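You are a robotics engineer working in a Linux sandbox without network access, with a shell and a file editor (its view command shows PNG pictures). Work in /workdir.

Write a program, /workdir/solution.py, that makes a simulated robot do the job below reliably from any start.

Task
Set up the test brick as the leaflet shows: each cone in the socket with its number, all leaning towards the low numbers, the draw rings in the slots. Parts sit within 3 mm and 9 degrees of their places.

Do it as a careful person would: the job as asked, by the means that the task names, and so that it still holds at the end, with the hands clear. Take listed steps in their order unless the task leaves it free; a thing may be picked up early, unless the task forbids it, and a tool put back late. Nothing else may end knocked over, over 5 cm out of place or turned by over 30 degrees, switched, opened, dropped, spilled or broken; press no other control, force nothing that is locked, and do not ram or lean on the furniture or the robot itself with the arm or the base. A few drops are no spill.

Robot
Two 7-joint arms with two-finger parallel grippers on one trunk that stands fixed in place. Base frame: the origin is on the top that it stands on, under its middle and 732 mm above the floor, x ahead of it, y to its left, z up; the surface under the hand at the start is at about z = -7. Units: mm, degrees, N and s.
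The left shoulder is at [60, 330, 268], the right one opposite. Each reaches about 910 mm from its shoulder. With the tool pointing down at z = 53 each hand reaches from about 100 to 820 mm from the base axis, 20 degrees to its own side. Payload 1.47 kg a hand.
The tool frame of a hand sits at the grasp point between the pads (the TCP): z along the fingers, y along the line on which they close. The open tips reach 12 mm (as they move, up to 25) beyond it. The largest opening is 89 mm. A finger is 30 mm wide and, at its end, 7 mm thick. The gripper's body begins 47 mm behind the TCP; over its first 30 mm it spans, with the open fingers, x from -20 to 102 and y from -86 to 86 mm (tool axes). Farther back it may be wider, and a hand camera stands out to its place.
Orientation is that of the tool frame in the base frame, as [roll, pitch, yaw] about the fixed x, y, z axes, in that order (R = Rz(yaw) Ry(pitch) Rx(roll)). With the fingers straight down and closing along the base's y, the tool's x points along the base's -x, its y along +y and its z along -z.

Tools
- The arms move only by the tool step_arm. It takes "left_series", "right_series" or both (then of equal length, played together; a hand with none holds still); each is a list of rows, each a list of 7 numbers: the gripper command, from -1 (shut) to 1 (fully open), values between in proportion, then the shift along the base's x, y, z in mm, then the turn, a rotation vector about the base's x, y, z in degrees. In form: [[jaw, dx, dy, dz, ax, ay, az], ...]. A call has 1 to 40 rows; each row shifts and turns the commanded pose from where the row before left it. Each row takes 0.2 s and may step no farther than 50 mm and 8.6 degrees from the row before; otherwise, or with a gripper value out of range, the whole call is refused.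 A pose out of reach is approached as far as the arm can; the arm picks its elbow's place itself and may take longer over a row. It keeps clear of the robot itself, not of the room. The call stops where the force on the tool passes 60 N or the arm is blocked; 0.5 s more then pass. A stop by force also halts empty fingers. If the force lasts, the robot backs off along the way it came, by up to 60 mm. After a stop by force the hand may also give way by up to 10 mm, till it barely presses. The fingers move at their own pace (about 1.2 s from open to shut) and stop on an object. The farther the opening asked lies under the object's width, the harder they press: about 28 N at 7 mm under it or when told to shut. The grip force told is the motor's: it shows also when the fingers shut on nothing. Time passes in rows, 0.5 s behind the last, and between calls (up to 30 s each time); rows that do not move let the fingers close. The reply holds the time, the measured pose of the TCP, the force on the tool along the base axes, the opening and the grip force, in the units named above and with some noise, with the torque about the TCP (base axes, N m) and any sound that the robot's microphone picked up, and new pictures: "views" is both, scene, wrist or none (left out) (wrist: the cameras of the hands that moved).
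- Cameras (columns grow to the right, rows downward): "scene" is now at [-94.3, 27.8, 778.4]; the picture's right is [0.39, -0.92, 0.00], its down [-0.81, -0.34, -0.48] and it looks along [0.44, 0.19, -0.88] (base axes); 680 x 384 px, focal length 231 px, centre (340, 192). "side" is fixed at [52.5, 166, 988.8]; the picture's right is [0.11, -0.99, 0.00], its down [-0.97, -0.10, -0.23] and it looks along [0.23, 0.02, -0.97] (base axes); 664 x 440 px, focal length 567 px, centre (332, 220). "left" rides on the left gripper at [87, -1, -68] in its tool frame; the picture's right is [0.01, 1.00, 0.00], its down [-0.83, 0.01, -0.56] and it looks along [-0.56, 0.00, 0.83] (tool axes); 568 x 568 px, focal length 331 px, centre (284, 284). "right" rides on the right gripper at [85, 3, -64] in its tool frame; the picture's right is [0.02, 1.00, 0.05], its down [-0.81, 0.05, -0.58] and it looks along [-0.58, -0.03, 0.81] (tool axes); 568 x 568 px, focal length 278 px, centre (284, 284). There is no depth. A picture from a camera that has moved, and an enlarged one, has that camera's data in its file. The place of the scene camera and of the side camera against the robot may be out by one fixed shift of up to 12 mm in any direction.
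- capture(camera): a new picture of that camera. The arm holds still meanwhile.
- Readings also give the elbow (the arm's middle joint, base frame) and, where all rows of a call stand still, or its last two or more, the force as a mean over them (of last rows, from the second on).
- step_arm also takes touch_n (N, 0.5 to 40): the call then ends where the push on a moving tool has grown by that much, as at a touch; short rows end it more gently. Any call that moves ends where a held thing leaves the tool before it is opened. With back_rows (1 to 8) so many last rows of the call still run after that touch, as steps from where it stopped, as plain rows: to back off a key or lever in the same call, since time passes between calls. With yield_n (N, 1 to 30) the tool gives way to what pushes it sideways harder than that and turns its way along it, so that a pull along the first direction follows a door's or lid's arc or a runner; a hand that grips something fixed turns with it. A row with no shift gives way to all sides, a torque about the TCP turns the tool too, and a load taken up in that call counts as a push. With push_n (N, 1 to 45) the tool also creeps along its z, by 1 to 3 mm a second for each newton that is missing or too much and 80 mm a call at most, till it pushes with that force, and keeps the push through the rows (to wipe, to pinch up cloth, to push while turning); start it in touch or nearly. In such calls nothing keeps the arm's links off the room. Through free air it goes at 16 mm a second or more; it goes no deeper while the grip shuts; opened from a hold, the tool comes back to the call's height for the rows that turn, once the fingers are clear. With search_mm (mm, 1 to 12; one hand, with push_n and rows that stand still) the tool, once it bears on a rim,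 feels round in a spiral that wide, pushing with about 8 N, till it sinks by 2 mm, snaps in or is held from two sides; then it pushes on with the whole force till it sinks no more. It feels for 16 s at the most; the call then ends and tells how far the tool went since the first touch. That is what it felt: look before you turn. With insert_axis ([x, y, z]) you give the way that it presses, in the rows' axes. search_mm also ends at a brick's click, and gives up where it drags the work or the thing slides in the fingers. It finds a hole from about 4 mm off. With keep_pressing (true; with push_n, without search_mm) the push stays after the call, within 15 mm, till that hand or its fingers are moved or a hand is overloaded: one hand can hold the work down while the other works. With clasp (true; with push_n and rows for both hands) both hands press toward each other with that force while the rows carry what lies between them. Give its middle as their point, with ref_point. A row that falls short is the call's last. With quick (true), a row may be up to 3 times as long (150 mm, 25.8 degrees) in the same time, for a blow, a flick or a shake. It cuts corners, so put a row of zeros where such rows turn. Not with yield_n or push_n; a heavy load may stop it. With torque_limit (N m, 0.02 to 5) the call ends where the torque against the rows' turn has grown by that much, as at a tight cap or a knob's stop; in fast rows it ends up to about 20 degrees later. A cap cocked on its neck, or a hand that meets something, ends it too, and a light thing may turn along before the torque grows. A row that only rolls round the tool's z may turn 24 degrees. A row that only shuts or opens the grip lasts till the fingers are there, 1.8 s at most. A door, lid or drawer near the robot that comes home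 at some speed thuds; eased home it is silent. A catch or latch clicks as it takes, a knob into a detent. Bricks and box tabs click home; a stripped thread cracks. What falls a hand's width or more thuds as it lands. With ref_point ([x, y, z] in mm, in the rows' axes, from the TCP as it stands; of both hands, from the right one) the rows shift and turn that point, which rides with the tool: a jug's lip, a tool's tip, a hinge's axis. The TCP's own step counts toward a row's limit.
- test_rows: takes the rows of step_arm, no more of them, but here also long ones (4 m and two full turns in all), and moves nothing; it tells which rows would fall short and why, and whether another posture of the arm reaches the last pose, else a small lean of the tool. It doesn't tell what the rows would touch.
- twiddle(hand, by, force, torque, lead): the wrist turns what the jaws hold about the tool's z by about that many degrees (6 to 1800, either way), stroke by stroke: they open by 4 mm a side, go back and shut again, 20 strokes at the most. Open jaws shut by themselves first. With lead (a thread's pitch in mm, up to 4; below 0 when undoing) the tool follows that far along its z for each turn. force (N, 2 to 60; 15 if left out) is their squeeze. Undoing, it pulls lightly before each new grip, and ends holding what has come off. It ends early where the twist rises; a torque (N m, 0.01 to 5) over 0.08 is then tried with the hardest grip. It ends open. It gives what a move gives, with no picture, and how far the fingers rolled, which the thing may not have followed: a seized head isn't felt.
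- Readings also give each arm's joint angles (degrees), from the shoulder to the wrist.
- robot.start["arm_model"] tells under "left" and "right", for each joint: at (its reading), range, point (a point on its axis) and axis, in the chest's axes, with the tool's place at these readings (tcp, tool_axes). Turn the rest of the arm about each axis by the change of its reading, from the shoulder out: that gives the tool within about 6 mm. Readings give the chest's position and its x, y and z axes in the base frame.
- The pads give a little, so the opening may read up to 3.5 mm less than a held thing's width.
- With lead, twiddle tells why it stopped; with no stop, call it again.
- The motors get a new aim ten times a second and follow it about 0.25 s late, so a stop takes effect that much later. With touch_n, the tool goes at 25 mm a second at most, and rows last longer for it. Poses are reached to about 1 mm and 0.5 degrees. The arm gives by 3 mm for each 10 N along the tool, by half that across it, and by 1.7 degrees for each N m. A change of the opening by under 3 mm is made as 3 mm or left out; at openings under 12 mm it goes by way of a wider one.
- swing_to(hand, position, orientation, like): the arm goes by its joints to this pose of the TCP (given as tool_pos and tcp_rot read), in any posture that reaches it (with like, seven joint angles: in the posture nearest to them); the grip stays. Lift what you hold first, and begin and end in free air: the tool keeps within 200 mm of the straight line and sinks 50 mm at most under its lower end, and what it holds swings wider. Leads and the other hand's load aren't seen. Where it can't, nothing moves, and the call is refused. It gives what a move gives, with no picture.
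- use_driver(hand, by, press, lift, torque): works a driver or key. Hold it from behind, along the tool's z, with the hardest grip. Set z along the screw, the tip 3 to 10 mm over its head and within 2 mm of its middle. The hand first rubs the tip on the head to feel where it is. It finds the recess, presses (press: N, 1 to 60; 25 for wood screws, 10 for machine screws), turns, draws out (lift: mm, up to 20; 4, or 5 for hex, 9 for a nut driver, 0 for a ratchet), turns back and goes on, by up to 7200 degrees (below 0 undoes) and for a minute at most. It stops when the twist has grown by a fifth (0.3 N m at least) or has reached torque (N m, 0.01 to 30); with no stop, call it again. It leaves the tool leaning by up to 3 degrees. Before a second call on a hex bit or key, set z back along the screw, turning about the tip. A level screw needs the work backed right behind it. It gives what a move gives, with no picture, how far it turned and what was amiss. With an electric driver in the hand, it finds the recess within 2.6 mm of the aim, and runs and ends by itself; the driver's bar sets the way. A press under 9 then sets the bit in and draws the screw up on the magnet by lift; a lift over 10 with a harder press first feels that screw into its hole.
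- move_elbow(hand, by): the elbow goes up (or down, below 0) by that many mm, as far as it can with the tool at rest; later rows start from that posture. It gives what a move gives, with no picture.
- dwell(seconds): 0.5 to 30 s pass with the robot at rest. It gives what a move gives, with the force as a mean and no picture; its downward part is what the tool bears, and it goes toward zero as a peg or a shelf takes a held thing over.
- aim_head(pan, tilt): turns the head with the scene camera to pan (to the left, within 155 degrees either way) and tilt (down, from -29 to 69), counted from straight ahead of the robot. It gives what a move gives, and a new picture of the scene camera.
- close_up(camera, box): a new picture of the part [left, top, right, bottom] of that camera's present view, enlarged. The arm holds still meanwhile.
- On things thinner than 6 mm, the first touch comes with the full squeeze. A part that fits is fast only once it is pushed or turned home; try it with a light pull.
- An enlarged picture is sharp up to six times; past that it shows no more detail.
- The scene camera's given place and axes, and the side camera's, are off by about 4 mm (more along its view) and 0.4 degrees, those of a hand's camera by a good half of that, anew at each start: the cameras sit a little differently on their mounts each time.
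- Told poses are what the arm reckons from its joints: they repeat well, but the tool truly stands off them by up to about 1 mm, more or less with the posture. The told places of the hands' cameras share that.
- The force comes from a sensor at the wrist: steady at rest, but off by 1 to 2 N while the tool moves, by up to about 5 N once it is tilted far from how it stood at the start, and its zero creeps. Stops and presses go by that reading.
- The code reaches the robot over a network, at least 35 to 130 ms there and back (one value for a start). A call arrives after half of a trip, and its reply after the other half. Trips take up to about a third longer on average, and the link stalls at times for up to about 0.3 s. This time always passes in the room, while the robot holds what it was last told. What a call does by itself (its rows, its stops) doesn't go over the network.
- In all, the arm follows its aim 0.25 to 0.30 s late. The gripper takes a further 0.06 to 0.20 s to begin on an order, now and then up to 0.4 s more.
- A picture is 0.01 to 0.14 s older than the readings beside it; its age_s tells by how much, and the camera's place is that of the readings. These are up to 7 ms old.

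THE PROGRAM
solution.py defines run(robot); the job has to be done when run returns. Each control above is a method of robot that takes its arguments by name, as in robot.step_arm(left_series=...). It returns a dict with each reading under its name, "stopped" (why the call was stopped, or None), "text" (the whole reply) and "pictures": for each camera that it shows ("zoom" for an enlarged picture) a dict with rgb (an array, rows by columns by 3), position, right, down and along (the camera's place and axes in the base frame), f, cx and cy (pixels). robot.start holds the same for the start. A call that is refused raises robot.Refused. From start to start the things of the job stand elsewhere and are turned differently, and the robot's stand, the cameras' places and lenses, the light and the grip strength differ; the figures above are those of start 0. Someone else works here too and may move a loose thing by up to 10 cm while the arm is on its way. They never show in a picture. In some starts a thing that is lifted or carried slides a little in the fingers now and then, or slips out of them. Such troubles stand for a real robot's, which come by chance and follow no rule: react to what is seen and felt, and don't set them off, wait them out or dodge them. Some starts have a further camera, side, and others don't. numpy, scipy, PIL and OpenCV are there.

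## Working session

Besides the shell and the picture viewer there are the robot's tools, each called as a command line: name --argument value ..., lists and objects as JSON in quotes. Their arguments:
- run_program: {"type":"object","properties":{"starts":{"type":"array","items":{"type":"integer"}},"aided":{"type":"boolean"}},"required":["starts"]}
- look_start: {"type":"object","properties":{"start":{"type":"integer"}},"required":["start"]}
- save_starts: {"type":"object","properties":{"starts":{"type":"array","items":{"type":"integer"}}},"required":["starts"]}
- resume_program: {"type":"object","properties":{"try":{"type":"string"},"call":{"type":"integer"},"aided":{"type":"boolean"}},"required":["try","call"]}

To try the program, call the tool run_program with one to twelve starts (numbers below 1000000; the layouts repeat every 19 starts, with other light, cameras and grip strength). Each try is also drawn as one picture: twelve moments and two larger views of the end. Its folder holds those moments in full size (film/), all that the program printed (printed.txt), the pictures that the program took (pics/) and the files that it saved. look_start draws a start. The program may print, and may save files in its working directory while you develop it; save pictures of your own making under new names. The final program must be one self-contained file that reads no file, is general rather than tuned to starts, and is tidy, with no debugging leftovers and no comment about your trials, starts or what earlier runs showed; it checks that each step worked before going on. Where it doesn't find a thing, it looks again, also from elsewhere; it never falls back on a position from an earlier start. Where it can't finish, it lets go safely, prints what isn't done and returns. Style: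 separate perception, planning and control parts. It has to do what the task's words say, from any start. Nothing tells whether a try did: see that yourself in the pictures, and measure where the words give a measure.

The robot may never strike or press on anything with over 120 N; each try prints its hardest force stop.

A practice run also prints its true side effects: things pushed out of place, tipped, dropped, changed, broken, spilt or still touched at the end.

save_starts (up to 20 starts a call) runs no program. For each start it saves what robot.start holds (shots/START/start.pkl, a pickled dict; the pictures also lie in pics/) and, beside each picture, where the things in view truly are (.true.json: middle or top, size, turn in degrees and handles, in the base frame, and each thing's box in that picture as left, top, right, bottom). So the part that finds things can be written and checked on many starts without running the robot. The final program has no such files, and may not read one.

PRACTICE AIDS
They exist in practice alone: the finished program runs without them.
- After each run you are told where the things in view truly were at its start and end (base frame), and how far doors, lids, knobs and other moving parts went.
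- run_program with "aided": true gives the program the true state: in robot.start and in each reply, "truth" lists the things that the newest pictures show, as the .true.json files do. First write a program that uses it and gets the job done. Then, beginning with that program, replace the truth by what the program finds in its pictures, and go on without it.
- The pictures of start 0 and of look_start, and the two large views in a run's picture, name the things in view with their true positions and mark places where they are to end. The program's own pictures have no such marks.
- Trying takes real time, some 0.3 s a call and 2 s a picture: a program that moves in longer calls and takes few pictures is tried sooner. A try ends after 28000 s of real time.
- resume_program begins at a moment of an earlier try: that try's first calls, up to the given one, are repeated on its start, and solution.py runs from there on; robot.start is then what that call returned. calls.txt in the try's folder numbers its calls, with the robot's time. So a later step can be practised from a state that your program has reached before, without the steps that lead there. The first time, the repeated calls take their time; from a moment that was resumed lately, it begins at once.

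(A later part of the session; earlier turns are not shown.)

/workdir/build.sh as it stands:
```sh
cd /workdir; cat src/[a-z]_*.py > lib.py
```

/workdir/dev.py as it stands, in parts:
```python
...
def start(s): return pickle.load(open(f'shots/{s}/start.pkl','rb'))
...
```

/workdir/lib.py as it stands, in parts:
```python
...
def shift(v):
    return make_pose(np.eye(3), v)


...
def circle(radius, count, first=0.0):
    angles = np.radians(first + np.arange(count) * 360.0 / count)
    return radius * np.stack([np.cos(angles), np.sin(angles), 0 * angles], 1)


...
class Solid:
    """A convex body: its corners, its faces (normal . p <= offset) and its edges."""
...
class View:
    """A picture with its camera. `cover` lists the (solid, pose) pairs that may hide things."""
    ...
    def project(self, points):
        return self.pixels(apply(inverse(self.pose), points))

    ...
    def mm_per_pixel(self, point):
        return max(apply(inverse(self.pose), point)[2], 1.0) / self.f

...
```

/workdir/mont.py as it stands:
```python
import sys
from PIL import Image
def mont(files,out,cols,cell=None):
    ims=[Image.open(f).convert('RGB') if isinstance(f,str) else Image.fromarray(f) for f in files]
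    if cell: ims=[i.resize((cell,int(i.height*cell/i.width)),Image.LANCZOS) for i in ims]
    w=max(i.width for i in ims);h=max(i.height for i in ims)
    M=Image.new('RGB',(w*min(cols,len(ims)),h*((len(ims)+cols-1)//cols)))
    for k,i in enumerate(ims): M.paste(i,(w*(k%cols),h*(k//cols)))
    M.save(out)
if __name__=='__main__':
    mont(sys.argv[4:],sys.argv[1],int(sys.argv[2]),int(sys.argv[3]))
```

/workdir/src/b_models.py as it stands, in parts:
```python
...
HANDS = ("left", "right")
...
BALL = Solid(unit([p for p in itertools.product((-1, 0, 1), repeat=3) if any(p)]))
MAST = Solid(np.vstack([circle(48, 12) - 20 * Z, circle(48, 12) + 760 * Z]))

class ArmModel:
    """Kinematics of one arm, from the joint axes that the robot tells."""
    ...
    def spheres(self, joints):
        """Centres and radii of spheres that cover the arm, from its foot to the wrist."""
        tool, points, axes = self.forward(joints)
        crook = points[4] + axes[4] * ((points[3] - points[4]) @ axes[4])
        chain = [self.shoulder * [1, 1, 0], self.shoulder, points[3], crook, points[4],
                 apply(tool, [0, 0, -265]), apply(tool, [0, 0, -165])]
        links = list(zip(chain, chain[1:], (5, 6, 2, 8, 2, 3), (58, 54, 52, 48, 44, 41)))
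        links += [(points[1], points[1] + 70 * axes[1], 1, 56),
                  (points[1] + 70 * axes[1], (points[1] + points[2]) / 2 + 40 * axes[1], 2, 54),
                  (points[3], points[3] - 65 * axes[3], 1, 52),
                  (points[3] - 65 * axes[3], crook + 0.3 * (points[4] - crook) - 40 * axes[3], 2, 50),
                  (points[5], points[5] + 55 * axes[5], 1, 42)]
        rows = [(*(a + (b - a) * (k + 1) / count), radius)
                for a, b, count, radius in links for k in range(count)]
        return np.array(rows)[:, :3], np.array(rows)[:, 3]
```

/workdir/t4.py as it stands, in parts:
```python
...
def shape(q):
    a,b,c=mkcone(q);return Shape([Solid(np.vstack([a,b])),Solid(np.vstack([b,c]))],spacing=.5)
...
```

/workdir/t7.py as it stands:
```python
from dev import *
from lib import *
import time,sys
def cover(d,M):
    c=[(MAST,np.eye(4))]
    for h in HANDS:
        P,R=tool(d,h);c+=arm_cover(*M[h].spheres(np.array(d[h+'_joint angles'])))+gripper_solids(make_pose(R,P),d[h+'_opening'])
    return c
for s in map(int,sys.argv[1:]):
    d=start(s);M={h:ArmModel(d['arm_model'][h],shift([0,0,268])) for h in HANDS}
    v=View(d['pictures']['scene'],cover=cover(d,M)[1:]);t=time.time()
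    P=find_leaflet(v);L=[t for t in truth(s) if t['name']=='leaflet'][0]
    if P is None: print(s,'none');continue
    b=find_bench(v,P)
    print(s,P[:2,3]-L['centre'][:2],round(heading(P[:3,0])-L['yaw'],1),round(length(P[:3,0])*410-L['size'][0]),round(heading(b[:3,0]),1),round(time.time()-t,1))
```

View /workdir/start0/pics/000_scene.png

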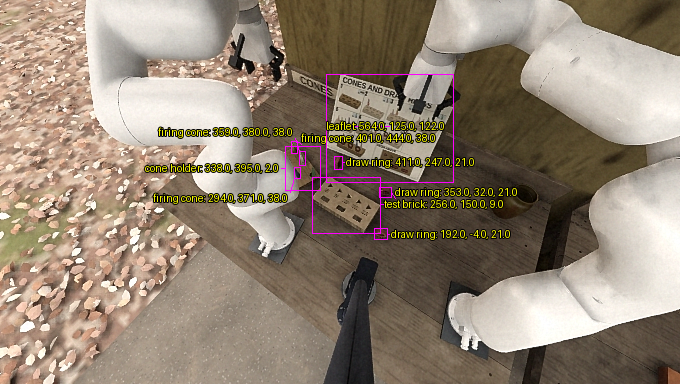

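View /workdir/start0/pics/000_side.png

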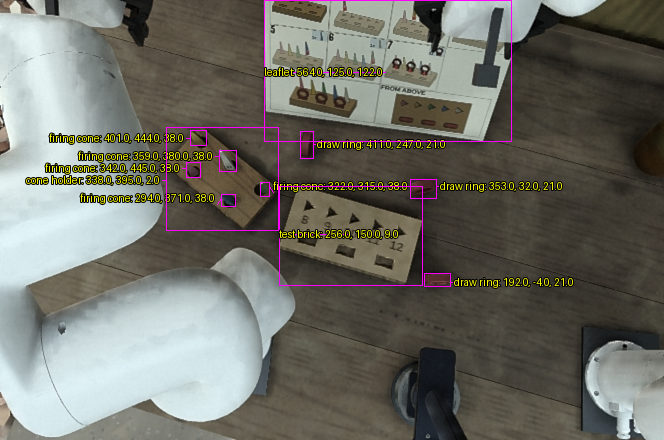

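```bash
cd /workdir && ls runs/004_start0 runs/004_start0/film && ls runs/004_start0/pics | head -5; ls shots/0 shots/0/pics; cat shots/0/pics/000_scene.true.json | head -c 3500; python3 -c "
from dev import *
d=start(0);print(d['arm_model']);print(d.keys());print(d['text'])"
```

```text
runs/004_start0:
calls.txt
film
film.png
log.pkl
pics
printed.txt
solution.py

runs/004_start0/film:
00_0s.png
01_13s.png
02_27s.png
03_40s.png
04_55s.png
05_68s.png
06_82s.png
07_97s.png
08_110s.png
09_123s.png
10_141s.png
11_156s.png
000_left.json
000_left.png
000_right.json
000_right.png
000_scene.json
shots/0:
pics
start.pkl

shots/0/pics:
000_left.json
000_left.png
000_left.true.json
000_right.json
000_right.png
000_right.true.json
000_scene.json
000_scene.png
000_scene.true.json
000_side.json
000_side.png
000_side.true.json
{"time_s": 0.0, "things": [{"name": "firing cone", "centre": [342.0, 445.0, 38.0], "size": [21.0, 18.0, 74.0], "yaw": 35.0, "tilt": 0, "foot_top_z": [1.0, 75.0]}, {"name": "firing cone", "centre": [401.0, 444.0, 38.0], "size": [21.0, 18.0, 74.0], "yaw": 9.0, "tilt": 0, "foot_top_z": [1.0, 75.0], "box": [291, 141, 297, 153]}, {"name": "firing cone", "centre": [322.0, 315.0, 38.0], "size": [21.0, 18.0, 74.0], "yaw": 41.0, "tilt": 0, "foot_top_z": [1.0, 75.0]}, {"name": "firing cone", "centre": [294.0, 371.0, 38.0], "size": [21.0, 18.0, 74.0], "yaw": -14.0, "tilt": 0, "foot_top_z": [1.0, 75.0], "box": [294, 167, 300, 178]}, {"name": "firing cone", "centre": [359.0, 380.0, 38.0], "size": [21.0, 18.0, 74.0], "yaw": -120.0, "tilt": 0, "foot_top_z": [1.0, 75.0], "box": [299, 151, 305, 165]}, {"name": "draw ring", "centre": [411.0, 247.0, 21.0], "size": [44.0, 16.0, 56.0], "yaw": -5.0, "tilt": 0, "foot_top_z": [-7.0, 48.0], "box": [334, 156, 342, 169]}, {"name": "draw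 ring", "centre": [192.0, -4.0, 21.0], "size": [44.0, 16.0, 56.0], "yaw": 97.0, "tilt": 0, "foot_top_z": [-7.0, 48.0], "box": [374, 228, 387, 239]}, {"name": "draw ring", "centre": [353.0, 32.0, 21.0], "size": [44.0, 16.0, 56.0], "yaw": -73.0, "tilt": 0, "foot_top_z": [-7.0, 48.0], "box": [379, 187, 391, 197]}, {"name": "leaflet", "centre": [564.0, 125.0, 122.0], "size": [410.0, 188.0, 259.0], "yaw": -92.0, "tilt": 0, "foot_top_z": [-7.0, 252.0], "box": [326, 74, 453, 182]}, {"name": "cone holder", "centre": [338.0, 395.0, 2.0], "size": [188.0, 95.0, 18.0], "yaw": -123.0, "tilt": 0, "foot_top_z": [-7.0, 11.0], "box": [285, 146, 320, 190]}, {"name": "test brick", "centre": [256.0, 150.0, 9.0], "size": [227.0, 113.0, 32.0], "yaw": -100.0, "tilt": 0, "foot_top_z": [-7.0, 25.0], "box": [312, 177, 380, 233]}]}{'left': {'at': [-49.66, -16.44, 20.91, 114.61, 5.88, 80.85, 149.52], 'range': [[-175.0, 175.0], [-116.0, 118.0], [-175.0, 175.0], [-3.0, 181.0], [-175.0, 175.0], [-95.0, 178.0], [-175.0, 175.0]], 'point': [[60.0, 330.0, 0.0], [60.0, 330.0, 0.0], [6.3, 266.8, 281.1], [51.1, 290.5, 294.9], [357.1, 461.4, 316.5], [357.1, 461.4, 316.5], [422.6, 500.0, 219.5]], 'axis': [[0.0, 0.0, -1.0], [-0.7622, 0.6473, 0.0], [0.1832, 0.2157, -0.9591], [-0.4905, 0.8656, 0.101], [-0.8509, -0.5007, 0.1591], [-0.5072, 0.8618, -0.0001], [0.0, 0.0001, 1.0]], 'slides': [False, False, False, False, False, False, False], 'tcp': [422.6, 499.9, 69.7], 'tool_axes': [[-1.0, 0.0001, 0.0], [0.0001, 1.0, -0.0001], [0.0, -0.0001, -1.0]]}, 'right': {'at': [32.52, 11.41, 10.02, 86.72, -2.01, 81.98, -137.3], 'range': [[-175.0, 175.0], [-116.0, 118.0], [-175.0, 175.0], [-3.0, 181.0], [-175.0, 175.0], [-95.0, 178.0], [-175.0, 175.0]], 'point': [[60.0, -330.0, 0.0], [60.0, -330.0, 0.0], [108.9, -298.8, 287.2],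 [146.7, -263.9, 277.0], [406.0, -28.9, 306.4], [406.0, -28.9, 306.4], [462.0, 22.6, 209.5]], 'axis': [[0.0, 0.0, 1.0], [-0.5377, 0.8432, 0.0], [0.1668, 0.1063, 0.9802], [-0.6733, 0.7386, 0.0344], [0.7287, 0.6707, -0.1383], [-0.6773, 0.7358, -0.0004], [0.0012, 0.0006, -1.0]], 'slides': [False, False, False, False, False, False, False], 'tcp': [462.2, 22.7, 59.7], 'tool_axes': [[-1.0, 0.0012, -0.0012], [0.0012, 1.0, 0.0006], [0.0012, 0.0006, -1.0]]}}
dict_keys(['stopped', 'text', 't', 'left_tool_pos', 'left_tcp_rot', 'left_ft_force', 'left_moment', 'left_opening', 'left_grasp_force', 'left_joint angles', 'left_elbow', 'right_tool_pos', 'right_tcp_rot', 'right_ft_force', 'right_moment', 'right_opening', 'right_grasp_force', 'right_joint angles', 'right_elbow', 'chest position', 'chest axes', 'head pan, tilt', 'pictures', 'arm_model'])
t: 0.0
left_tool_pos: [422.7, 499.8, 337.7]
left_tcp_rot: [180.0, 0.0, 180.0]
left_ft_force: [0.0, 0.0, 0.0]
left_moment: [0.0, 0.0, 0.0]
left_opening: 88.8
left_grasp_force: 0.1
left_joint angles: [-49.7, -16.4, 20.9, 114.6, 5.9, 80.8, 149.5]
left_elbow: [51.1, 291.1, 563.1]
right_tool_pos: [462.2, 22.5, 327.5]
right_tcp_rot: [180.0, 0.1, 179.9]
right_ft_force: [0.0, 0.0, 0.0]
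right_moment: [0.0, 0.0, 0.0]
right_opening: 88.8
right_grasp_force: 0.0
right_joint angles: [32.5, 11.4, 10.0, 86.7, -2.0, 82.0, -137.3]
right_elbow: [147.1, -263.9, 544.9]
chest position: [-0.0, -0.0, 268.0]
chest axes: [[1.0, -0.0004, 0.0], [0.0004, 1.0, 0.0], [0.0, 0.0, 1.0]]
head pan, tilt: [22.9, 61.4]
```

View /workdir/runs/004_start0/film.png

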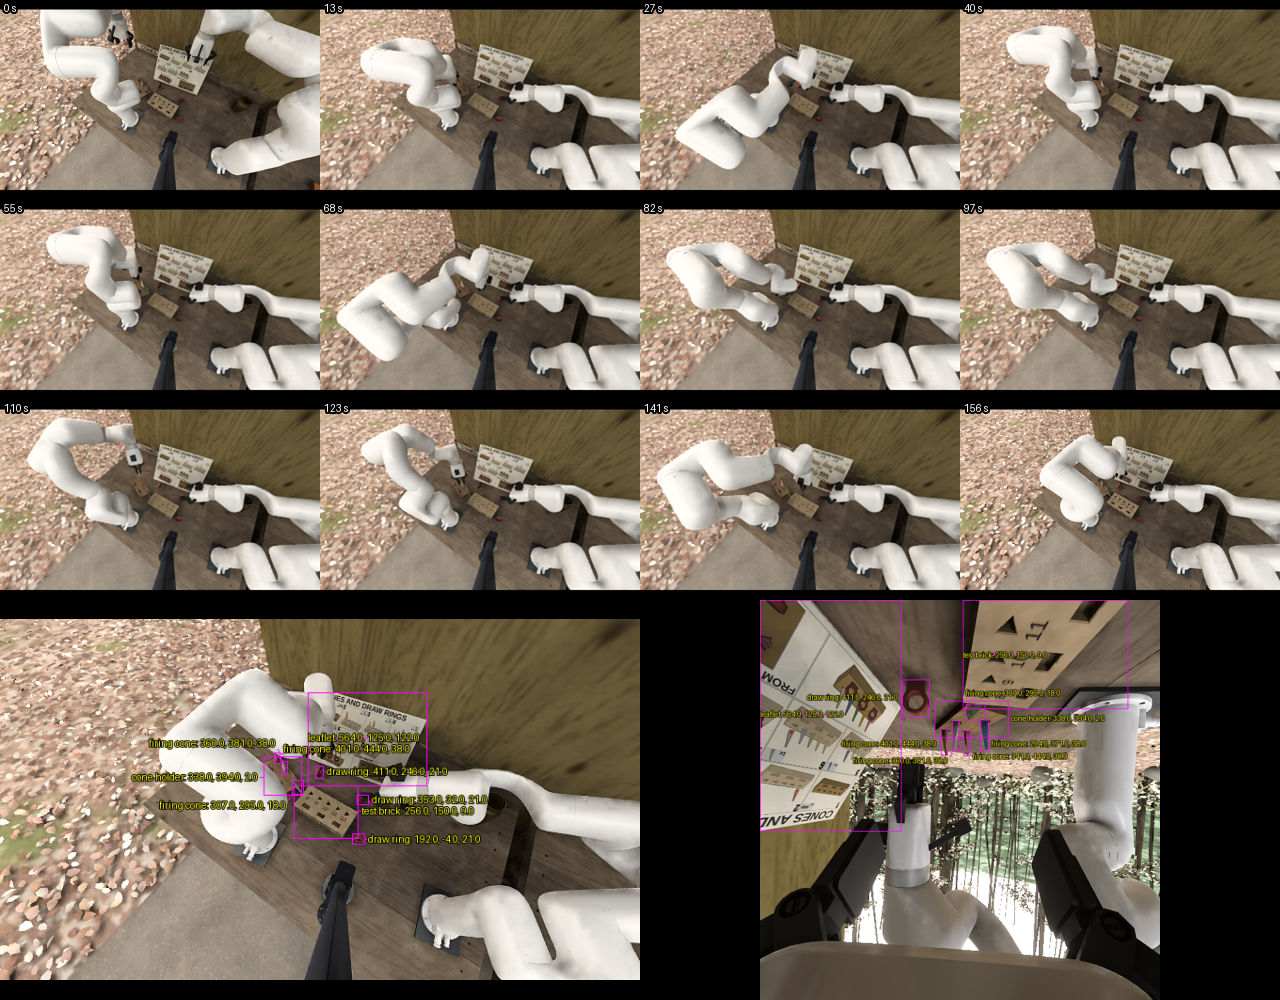

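```bash
cd /workdir && tail -60 solution.py; python3 -c "
from dev import *
for s in range(19):
    d=start(s);p=d['pictures']['scene'];print(s,p['position'],d['head pan, tilt'],p['f'],p['rgb'].shape, d['pictures']['side']['position'], d['left_tool_pos'],d['right_tool_pos'])
"
```

```text
        d=np.zeros(3) if P is None else np.array(P)-P0
        w=np.zeros(3) if R is None else Rot.from_matrix(R@R0.T).as_rotvec(degrees=True)
        n=max(1,int(np.ceil(max(np.linalg.norm(d)/step,np.linalg.norm(w)/8))))
        rows=[[s.jaw[h],*(d/n),*(w/n)]]*n
        for i in range(0,n,40):
            s.r=s.robot.step_arm(**{h+'_series':rows[i:i+40]},**k)
            if s.r['stopped']: print('STOP',s.r['stopped']);s.cmd[h]=s.pose(h);break
        P1,R1=s.pose(h)
        print(h,P1,s.r[h+'_tcp_rot'],'err',np.round(P1-P0-d,1),'F',s.r[h+'_ft_force'],'op',s.r[h+'_opening'],s.r[h+'_grasp_force'],{k:v for k,v in s.r.items() if 'sound' in k or 'short' in k})
        return s.r
    def to(s,h,T,**k): return s.move(h,T[:3,3],T[:3,:3],**k)
    def grip(s,h,mm): return s.move(h,jaw=float(np.clip(mm/88.8*2-1,-1,1)))
    def keep(s,tag,h,p,r):
        p=dict(p);p['tag']=tag;p['cam']=h;p['read']={k:v for k,v in s.r.items() if k not in('pictures','arm_model')};p['truth']=r.get('truth');s.log.append(p);return p
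    def shot(s,h,tag=''):
        r=s.robot.capture(camera=h);return s.keep(tag,h,r['pictures'][h],r)
    def zoom(s,h,X,rad,tag=''):
        P,R=s.pose(h);c,C,f=s.cam[h]
        v=C.T@(R.T@(np.array(X)-P)-c);u=284+f*v[:2]/v[2];q=min(283,max(47.5,f*rad/v[2]))
        u=np.clip(u,q,568-q)
        r=s.robot.close_up(camera=h,box=[int(u[0]-q),int(u[1]-q),int(u[0]+q),int(u[1]+q)]);return s.keep(tag,h,r['pictures']['zoom'],r)
    def save(s): pickle.dump(s.log,open('log.pkl','wb'))
def grasp(face,flip,pitch,hc,blend):
    a,b=cone_section(hc),cone_section(hc+10)
    i,j=(face+1)%3,(face+2)%3
    h=unit(a[j]-a[i]);f=b[i]-a[i];f=unit(f-h*(f@h));e=b[face]-a[face];e=unit(e-h*(e@h))
    m=unit(f*(1-blend)+e*blend);y=np.cross(h,m)*flip
    c=a[face]+y*(((a[i]-a[face])@y)/2)
    T=make_pose(np.stack([np.cross(y,-m),y,-m],1),c)@turn(Y*pitch)
    return T@shift([0,0,-25])
def run(robot):
    x=E(robot)
    try:
        T=robot.start['truth']
        cones=[t for t in T if t['name']=='firing cone']
        x.move('right',[330,-100,330]); x.move('right',[300,-60,230],down(250)); x.move('right',[300,20,215],down(265,-56))
        x.move('left',[360,400,200],down(100))
        for n,(i,face,pitch,hc,blend) in enumerate([(0,0,0,40,.5),(1,0,0,40,0),(2,1,0,30,0),(3,0,35,35,0),(4,2,-25,35,0),(5,0,0,0,0)]):
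            if i<5:
                t=cones[i];c=np.array(t['centre']);P=upright([c[0],c[1],1],t['yaw'])
                G=min([P@grasp(face,fl,pitch,hc,blend) for fl in(1,-1)],key=lambda G:abs(wrap(heading(G[:3,0])-75)))
            else:
                P=upright([411,247,-7],-5);G=P@make_pose(down(180),[0,0,50])
            H=inverse(G)@P
            x.to('left',shift([0,0,110])@G,jaw=32/44.4-1)
            x.to('left',G,step=20); x.zoom('left',apply(P,[0,0,30]),45,f'pre{n}');x.log[-1]['H']=H
            x.grip('left',0)
            x.zoom('left',apply(P,[0,0,30]),45,f'shut{n}');x.log[-1]['H']=H
            x.to('left',shift([0,0,30])@G,step=10);x.to('left',shift([0,0,130])@G)
            for k,yaw in enumerate((0,45,90,135) if n in(0,5) else (90,)):
                Q=upright([300,170,150],heading(P[:3,0])-heading(G[:3,0])+yaw)
                x.to('left',Q@inverse(H))
                p=x.zoom('right',apply(Q,[0,0,37]),50,f'side{n}');p['H']=H
                print('   truth',[ (u['centre'],u['yaw'],u['tilt']) for u in p['truth'] if u['centre'][2]>140],'want',apply(Q,[0,0,37]),heading(Q[:3,0]))
            x.zoom('left',apply(Q,[0,0,30]),45,f'own{n}');x.log[-1]['H']=H
            x.to('left',shift([0,0,130])@G);x.to('left',shift([0,0,20])@G)
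            r=x.to('left',shift([0,0,-3])@G,step=2,touch_n=3)
            if n==0: print(r['text'])
            x.grip('left',32);x.to('left',shift([0,0,110])@G)
    finally: x.save()
0 [-94.3  27.8 778.4] [22.9, 61.4] 230.9 (384, 680, 3) [ 52.5 166.  988.8] [422.7, 499.8, 337.7] [462.2, 22.5, 327.5]
1 [-87.4 -13.8 780.7] [-10.8, 59.6] 268.0 (384, 680, 3) [444.3 -55.5 986.7] [461.6, -30.7, 313.4] [370.1, -382.4, 337.4]
2 [-89.   25.2 782. ] [19.6, 58.5] 250.1 (384, 680, 3) [375.6 498.1 948.6] [395.8, 507.7, 334.3] [462.3, 18.7, 278.8]
3 [-87.6  25.7 783.7] [19.6, 57.3] 306.0 (384, 680, 3) [ 101.5  208.3 1004.6] [447.7, 458.1, 264.3] [529.1, -0.1, 258.5]
4 [-91.4 -25.4 779.9] [-20.2, 60.2] 260.2 (384, 680, 3) [ 207.7 -122.2  987.9] [454.8, -85.9, 269.5] [350.2, -397.1, 348.7]
5 [-101.2   35.2  775.8] [30.8, 63.4] 311.3 (384, 680, 3) [  47.8  351.4 1134.9] [68.8, 730.3, 244.4] [462.3, 21.0, 298.0]
6 [-94.3 -20.1 776. ] [-17.1, 63.3] 279.8 (384, 680, 3) [  30.  -132.8  959.7] [366.8, 136.9, 329.1] [431.3, -167.5, 245.7]
7 [-91.9  26.6 779.9] [21.3, 60.1] 242.4 (384, 680, 3) [ 73.7  38.8 956.6] [387.6, 510.0, 318.5] [462.1, 25.4, 261.5]
8 [-92.1 -14.4 776.7] [-11.9, 62.7] 307.8 (384, 680, 3) [-43.5 -78.8 940.2] [451.3, 103.5, 271.6] [380.6, -262.7, 295.6]
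9 [-96.7  28.5 776.7] [24.3, 62.8] 305.5 (384, 680, 3) [  0.  136.2 927.8] [431.1, 473.9, 257.4] [456.4, 76.8, 259.0]
10 [-96.5 -31.1 777.7] [-26.1, 61.9] 234.7 (384, 680, 3) [ -71.3  -34.1 1313.5] [462.6, -3.9, 319.7] [405.2, -496.1, 320.2]
11 [-110.    60.2  785.2] [50.3, 56.1] 245.5 (384, 680, 3) [179.9   1.1 912.1] [390.6, 507.7, 286.4] [494.2, 30.6, 237.2]
12 [-86.2  -8.1 781.1] [-6.3, 59.3] 232.3 (384, 680, 3) [ 342.9 -374.3  971.7] [450.3, 108.3, 284.6] [424.0, -185.3, 250.9]
13 [-83.   -7.7 784.2] [-5.7, 56.8] 248.5 (384, 680, 3) [ 432.3 -262.1 1006.7] [413.2, 208.8, 346.9] [423.6, -187.1, 290.5]
14 [-95.1  15.3 774.3] [13.3, 64.8] 312.1 (384, 680, 3) [ 237.3   32.7 1012.5] [336.7, 422.5, 343.5] [389.5, 39.0, 332.7]
15 [-89.  -22.6 781.4] [-17.6, 59.0] 294.4 (384, 680, 3) [ 535.5 -133.2  995.6] [389.6, 45.8, 288.4] [359.4, -291.9, 338.3]
16 [-91.3  -0.9 776. ] [-0.8, 63.3] 290.7 (384, 680, 3) [443.7 297.  966.7] [372.2, 274.4, 348.3] [390.2, -31.9, 323.1]
17 [-90.6 -14.6 778. ] [-11.8, 61.7] 258.8 (384, 680, 3) [ 475.4 -397.5 1004.2] [536.8, 71.7, 273.4] [415.3, -335.0, 296.9]
18 [-97.7  22.3 773.9] [19.6, 65.1] 252.0 (384, 680, 3) [ -89.4  102.  1020.2] [355.7, 534.8, 349.1] [388.4, 45.3, 340.1]
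```

```bash
cd /workdir && cat > t9.py <<'E'
from dev import *
from lib import *
ims=[]
for s in (0,1,2,4,5,6,8,9,10,12,14,16,17,18,15,11):
    d=start(s);v=View(d['pictures']['side']);im=np.clip(255*(v.rgb/255)**.55,0,255).astype(np.uint8)
    im=cv2.copyMakeBorder(im,300,300,300,300,cv2.BORDER_CONSTANT)
    for a,b,c in (([0,0,0],[0,0,268],(255,0,0)),([0,0,268],[-160,0,780],(0,255,0))):
        q=v.project(np.array([a,b]))+300
        cv2.line(im,tuple(q[0].astype(int)),tuple(q[1].astype(int)),c,1)
    u,w=(v.project(np.array([0,0,100.]))+300).astype(int)
    u=np.clip(u,150,im.shape[1]-150);w=np.clip(w,150,im.shape[0]-150)
    ims.append(im[w-130:w+150,u-140:u+140])
mont(ims,'v/m.png',4,400)
E
python3 t9.py
```

```text
(no output)
```

View /workdir/v/m.png

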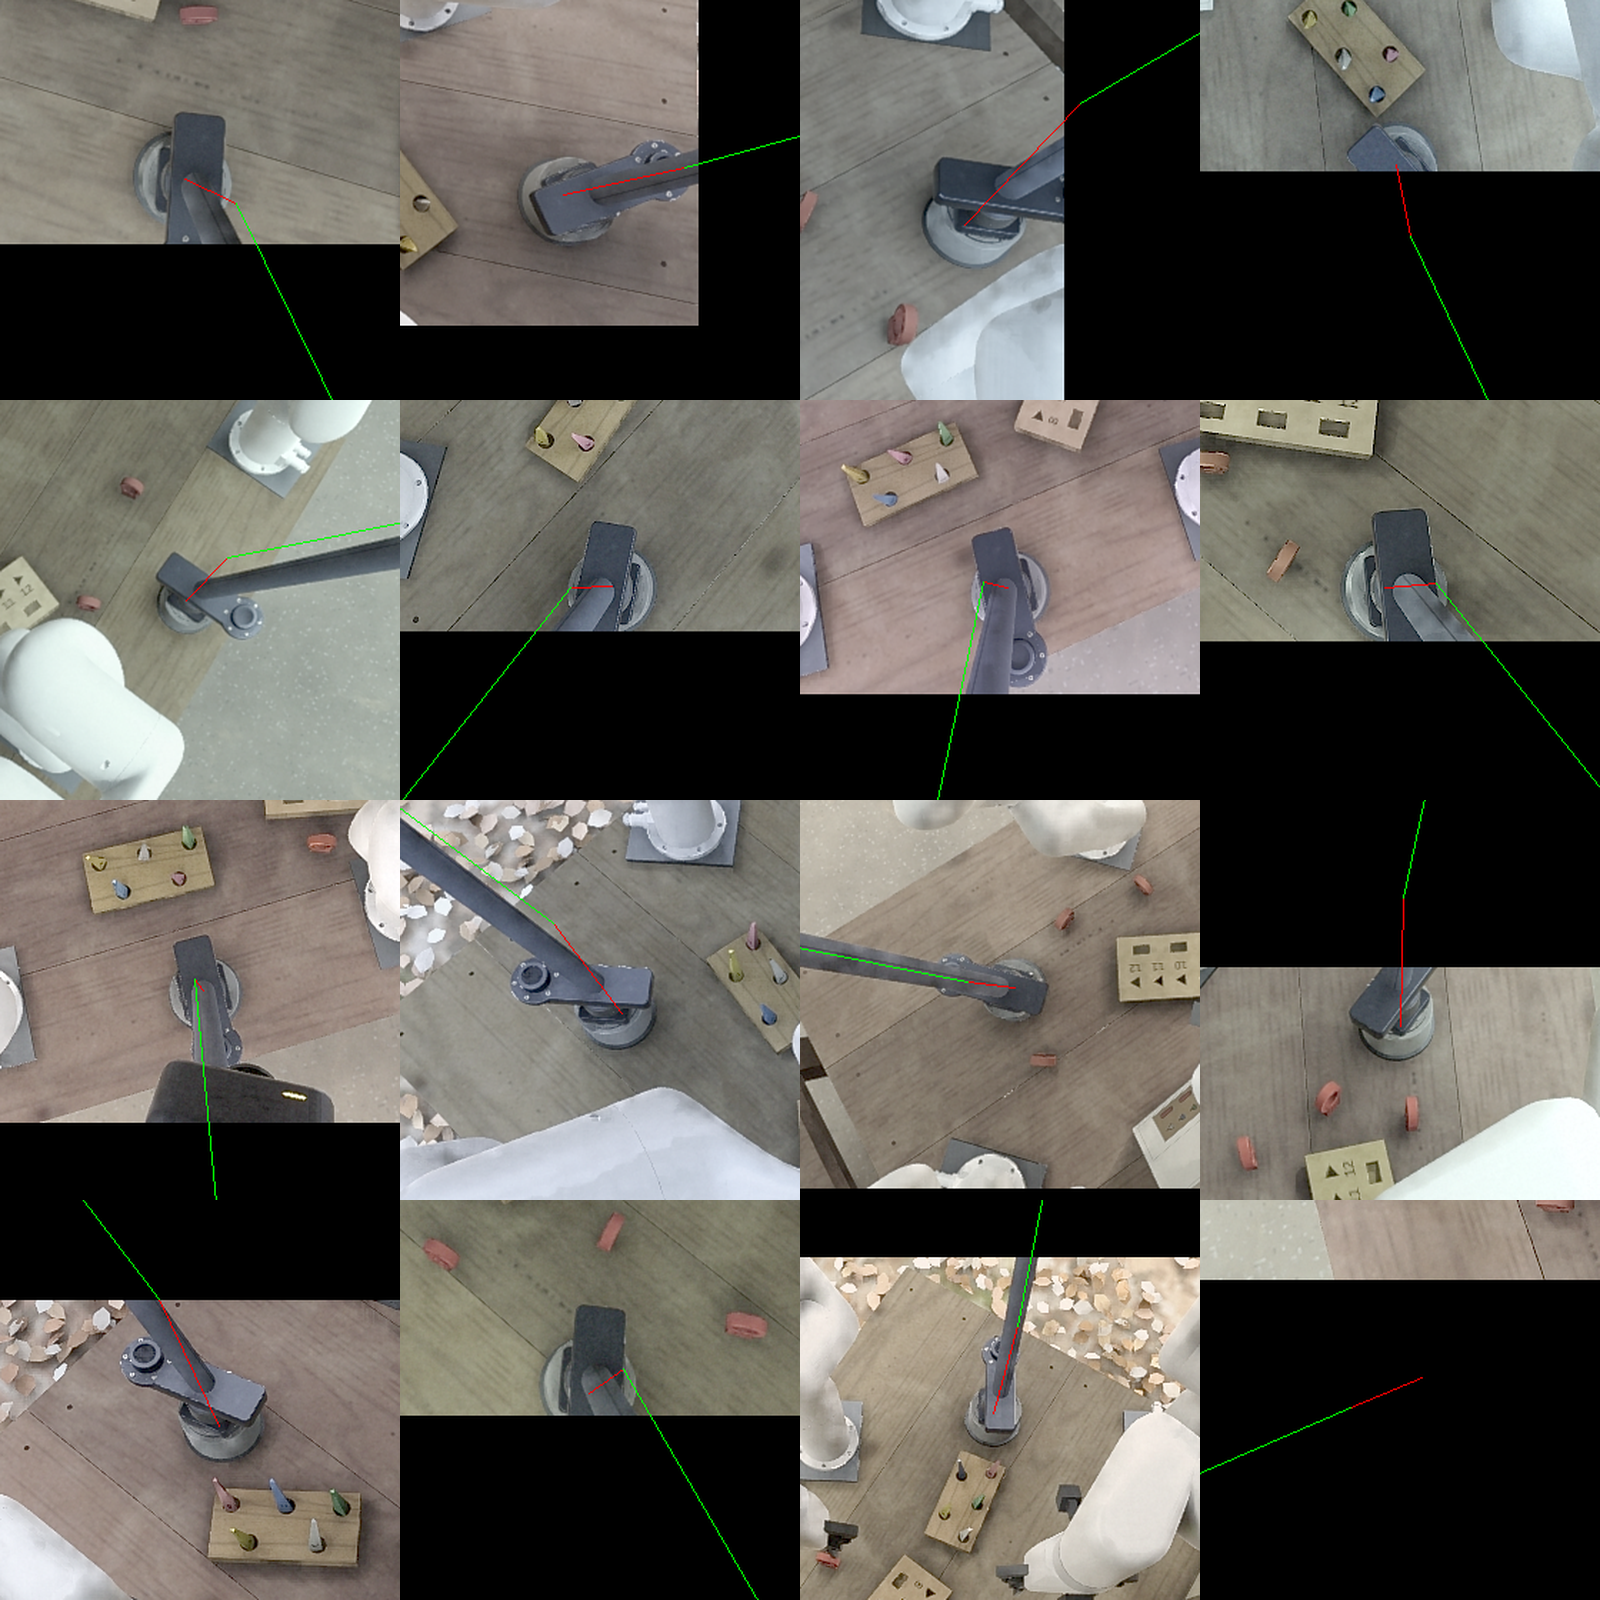

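```bash
cd /workdir && python3 - <<'E'
import re
s=open('src/b_models.py').read()
s=s.replace('MAST = Solid(np.vstack([circle(48, 12) - 20 * Z, circle(48, 12) + 760 * Z]))',
'''MAST = [Solid(np.vstack([circle(48, 12) - 20 * Z, circle(42, 12) + 80 * Z])),
        Solid([(x, sign * y, z) for x, y in ((56, 22), (-96, 30)) for sign in (1, -1)
               for z in (80, 122)]),
        Solid(np.vstack([circle(20, 8) + [0, 0, 120], circle(20, 8) + [-150, 0, 700]]))]''')
s=s.replace("(points[3], points[3] - 65 * axes[3], 1, 52)","(points[3], points[3] + 75 * axes[3], 1, 52)").replace("(points[3] - 65 * axes[3], crook + 0.3 * (points[4] - crook) - 40 * axes[3], 2, 50)","(points[3] + 75 * axes[3], crook + 0.3 * (points[4] - crook) + 50 * axes[3], 2, 50)")
open('src/b_models.py','w').write(s)
s=open('t7.py').read().replace("c=[(MAST,np.eye(4))]","c=[(m,np.eye(4)) for m in MAST]").replace("cover(d,M)[1:]","cover(d,M)");open('t7.py','w').write(s)
E
sh build.sh; cat > t9.py <<'E'
from dev import *
from lib import *
ims=[]
for s in (2,5,12,16,17,8):
    d=start(s);v=View(d['pictures']['side']);im=np.clip(255*(v.rgb/255)**.55,0,255).astype(np.uint8)
    for m in MAST: cv2.polylines(im,[cv2.convexHull(v.project(m.corners).astype(np.int32))],True,(255,0,0))
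    im=cv2.copyMakeBorder(im,300,300,300,300,cv2.BORDER_CONSTANT)
    u,w=(v.project(np.array([0,0,100.]))+300).astype(int)
    ims.append(im[w-110:w+110,u-110:u+110])
mont(ims,'v/m.png',3,400)
ims=[]
for s,c in ((0,'scene'),(5,'scene'),(10,'scene'),(11,'scene'),(5,'side'),(10,'side')):
    d=start(s);v=View(d['pictures'][c]);im=v.rgb.astype(np.uint8).copy()
    for h in HANDS:
        M=ArmModel(d['arm_model'][h],shift([0,0,268]))
        for p,r in zip(*M.spheres(np.array(d[h+'_joint angles']))):
            cv2.circle(im,tuple(v.project(p).astype(int)),int(r/v.mm_per_pixel(p)),(255,0,0))
    ims.append(im)
mont(ims,'v/m2.png',2,680)
E
python3 t9.py
```

```text
(no output)
```

View /workdir/v/m.png

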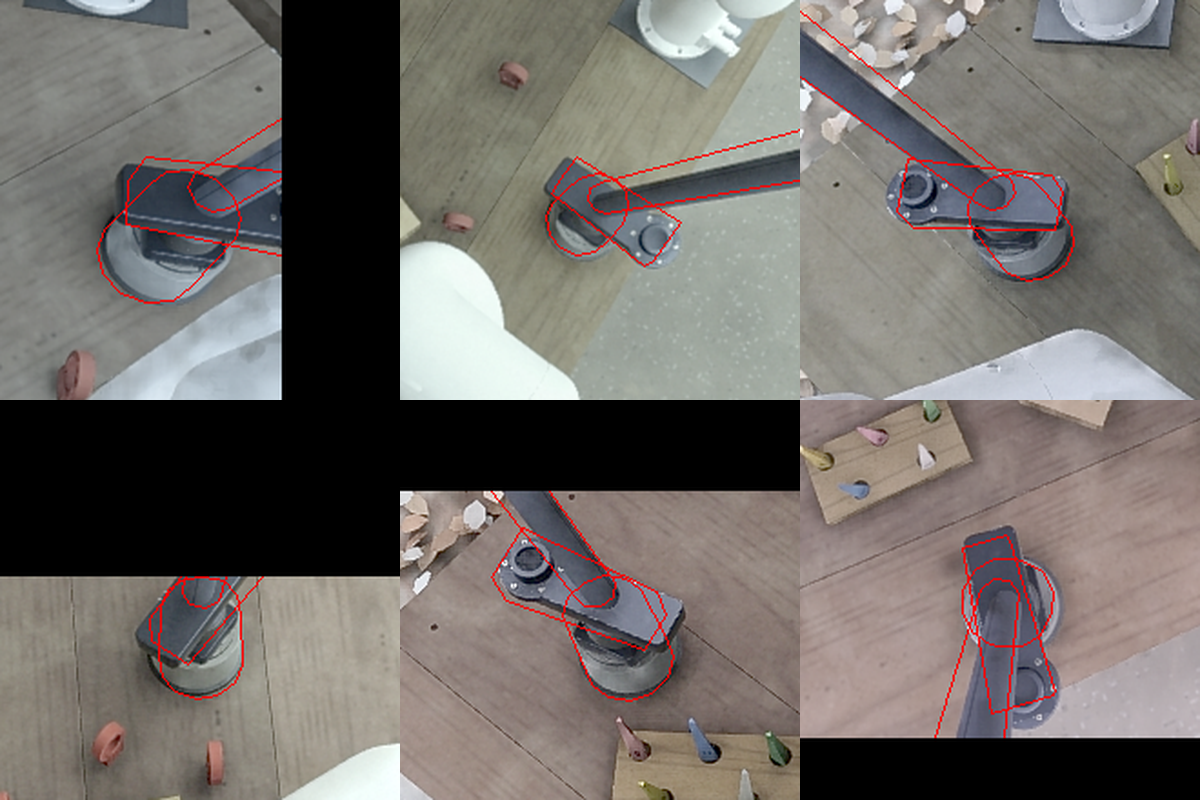

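View /workdir/v/m2.png

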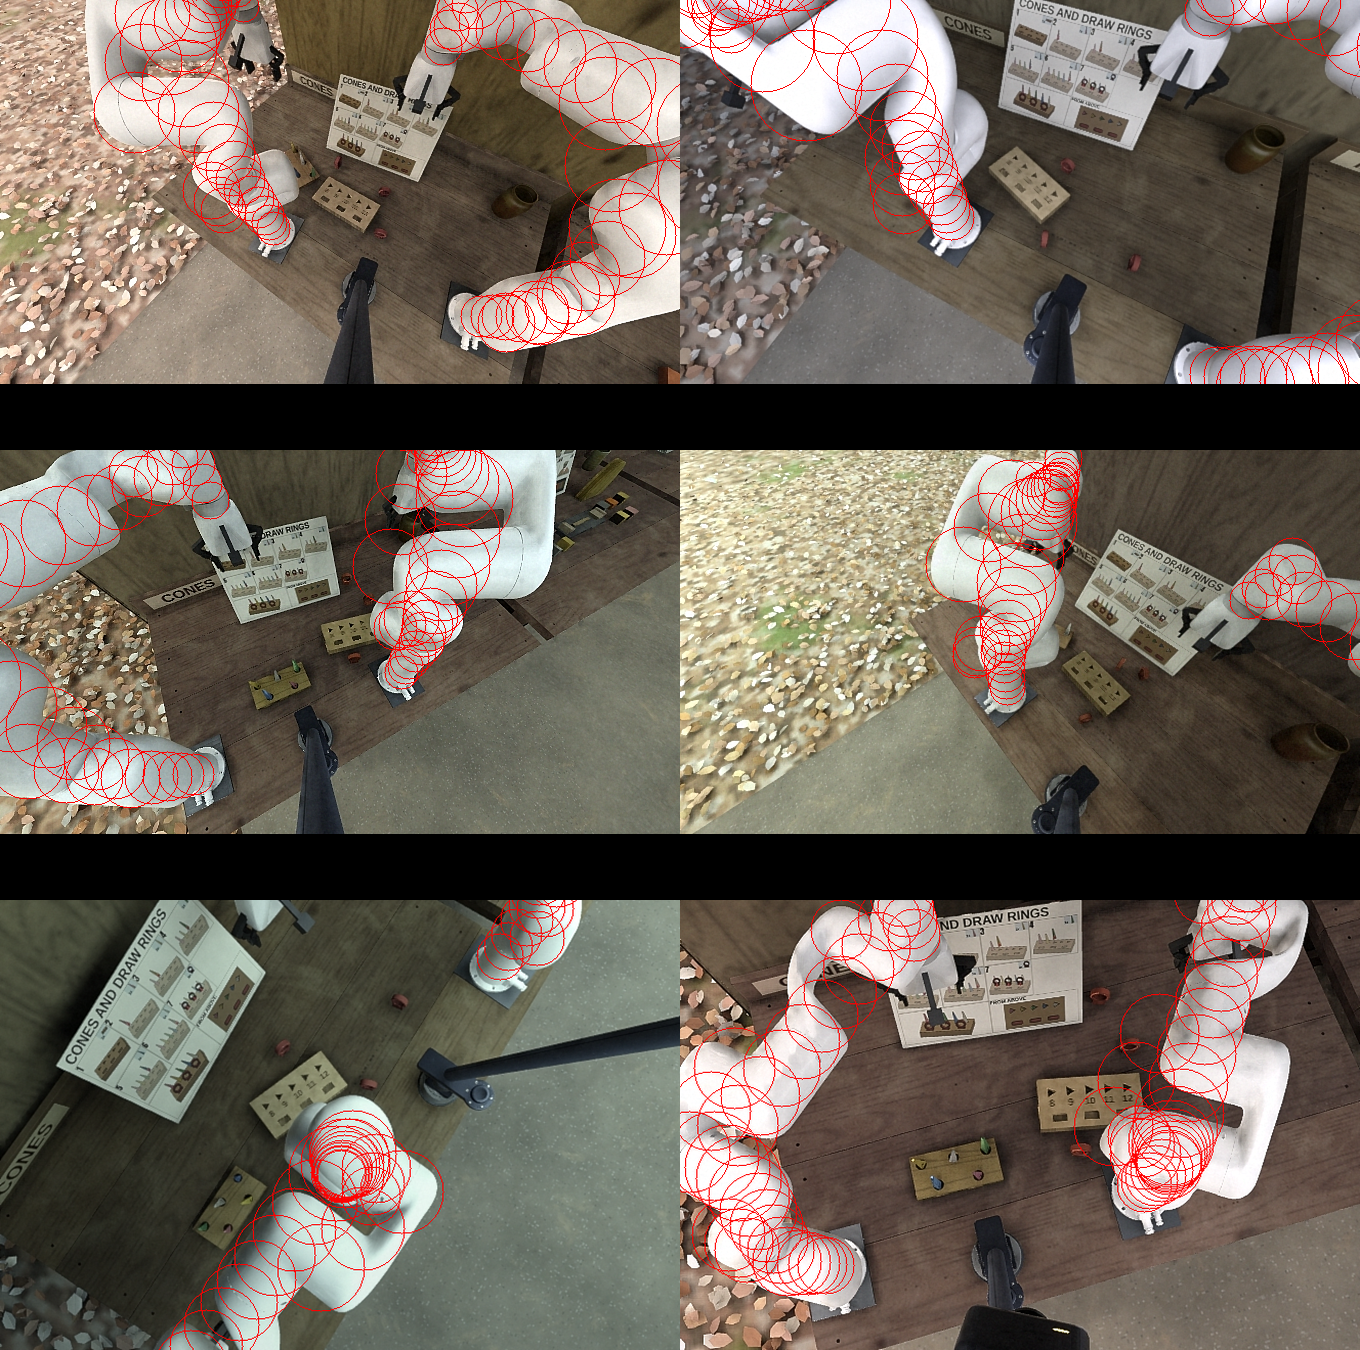

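```bash
cd /workdir && python3 - <<'E'
s=open('src/b_models.py').read()
s=s.replace("((56, 22), (-96, 30))","((63, 23), (-110, 30))").replace("for z in (80, 122)","for z in (85, 120)").replace("circle(20, 8) + [-150, 0, 700]","circle(22, 8) + [-165, 0, 700]")
a=s.index("        links += [(points[1], points[1] + 70");b=s.index("        rows = [(*(a + (b - a) * (k + 1)")
s=s[:a]+'''        out = axes * np.sign(self.shoulder[1])
        links += [(points[1], points[1] - 75 * out[1], 1, 56),
                  (points[1] - 75 * out[1], (points[1] + points[2]) / 2 - 30 * out[1], 2, 54),
                  (points[3], points[3] + 80 * out[3], 1, 54),
                  (points[3] + 80 * out[3], 0.6 * crook + 0.4 * points[4] + 70 * out[3], 3, 50),
                  (0.4 * crook + 0.6 * points[4], points[5] + 70 * out[5], 2, 42)]
'''+s[b:]
open('src/b_models.py','w').write(s)
E
sh build.sh; python3 t9.py; python3 t7.py $(seq 0 37)
```

```text
0 [-3.92  1.62] 0.2 -4 -100.3 2.0
1 [8.2  0.75] -0.5 0 -30.5 2.1
2 [-0.88  2.93] 0.1 -5 -139.9 1.9
3 [ 3.56 -8.57] 1.1 -1 -137.9 2.2
4 [-5.95  9.23] 0.3 -2 -34.7 1.9
5 [-4.54 -9.18] 1.2 -4 -86.3 2.0
6 [-12.    -4.33] -1.1 -3 -32.6 1.7
7 [-1.34 -0.86] 0.4 -7 -86.6 1.8
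8 [-16.48  -4.16] 0.3 -9 -82.2 1.7
9 [-9.27 -4.1 ] 0.5 -1 -134.0 2.0
10 [12.98  1.62] -1.5 2 -88.0 1.5
11 [-5.39 -2.33] 0.7 -5 -89.8 1.9
12 [-11.53  -1.97] -0.7 -2 -38.7 1.8
13 [ 2.5  -0.43] -0.5 5 -9.5 2.0
14 [ 4.09 -4.37] -0.5 -3 -131.5 1.9
15 [-0.67 -5.1 ] -0.5 1 -30.5 2.1
16 [-7.67 -6.77] 0.6 -8 -139.9 1.8
17 [-2.53 -1.86] 0.1 -6 -14.9 2.0
18 [ 8.97 10.42] -0.2 5 -124.7 1.8
19 [-11.36  -0.46] 0.5 -3 -100.0 2.0
20 [-3.02  7.69] -0.3 -7 -30.3 1.8
21 [-0.58 -4.07] -0.3 -2 -141.3 1.9
22 [1.65 8.  ] 1.3 -1 -137.7 1.8
23 [-1.03  3.36] 0.0 -2 -35.0 1.7
24 [ 8.72 -4.75] 0.5 5 -86.0 1.8
25 [-6.36  1.64] -0.7 -3 -32.2 1.8
26 [ -6.2  -15.15] 0.6 -6 -86.4 1.9
27 [-202.42  690.84] 81.9 45 7.9 1.7
28 [-12.11   1.48] -0.2 -7 -134.2 2.2
29 [-5.49  0.24] -0.9 -2 -87.9 1.7
30 [1.69 4.2 ] -0.2 -5 -90.7 2.0
31 [-2.54 -2.42] -1.0 -5 -39.0 1.8
32 [ 5.25 -1.63] -0.9 3 -9.9 2.1
33 [-6.53 12.14] 0.4 -3 -131.1 1.7
34 [-0.18 -9.15] -0.3 -1 -30.3 2.0
35 [ 1.53 -0.17] -0.1 -1 -140.1 1.9
36 [ 0.4  -0.95] -0.1 -3 -15.6 1.7
37 [-0.94  5.2 ] 0.2 -1 -124.3 2.0
```

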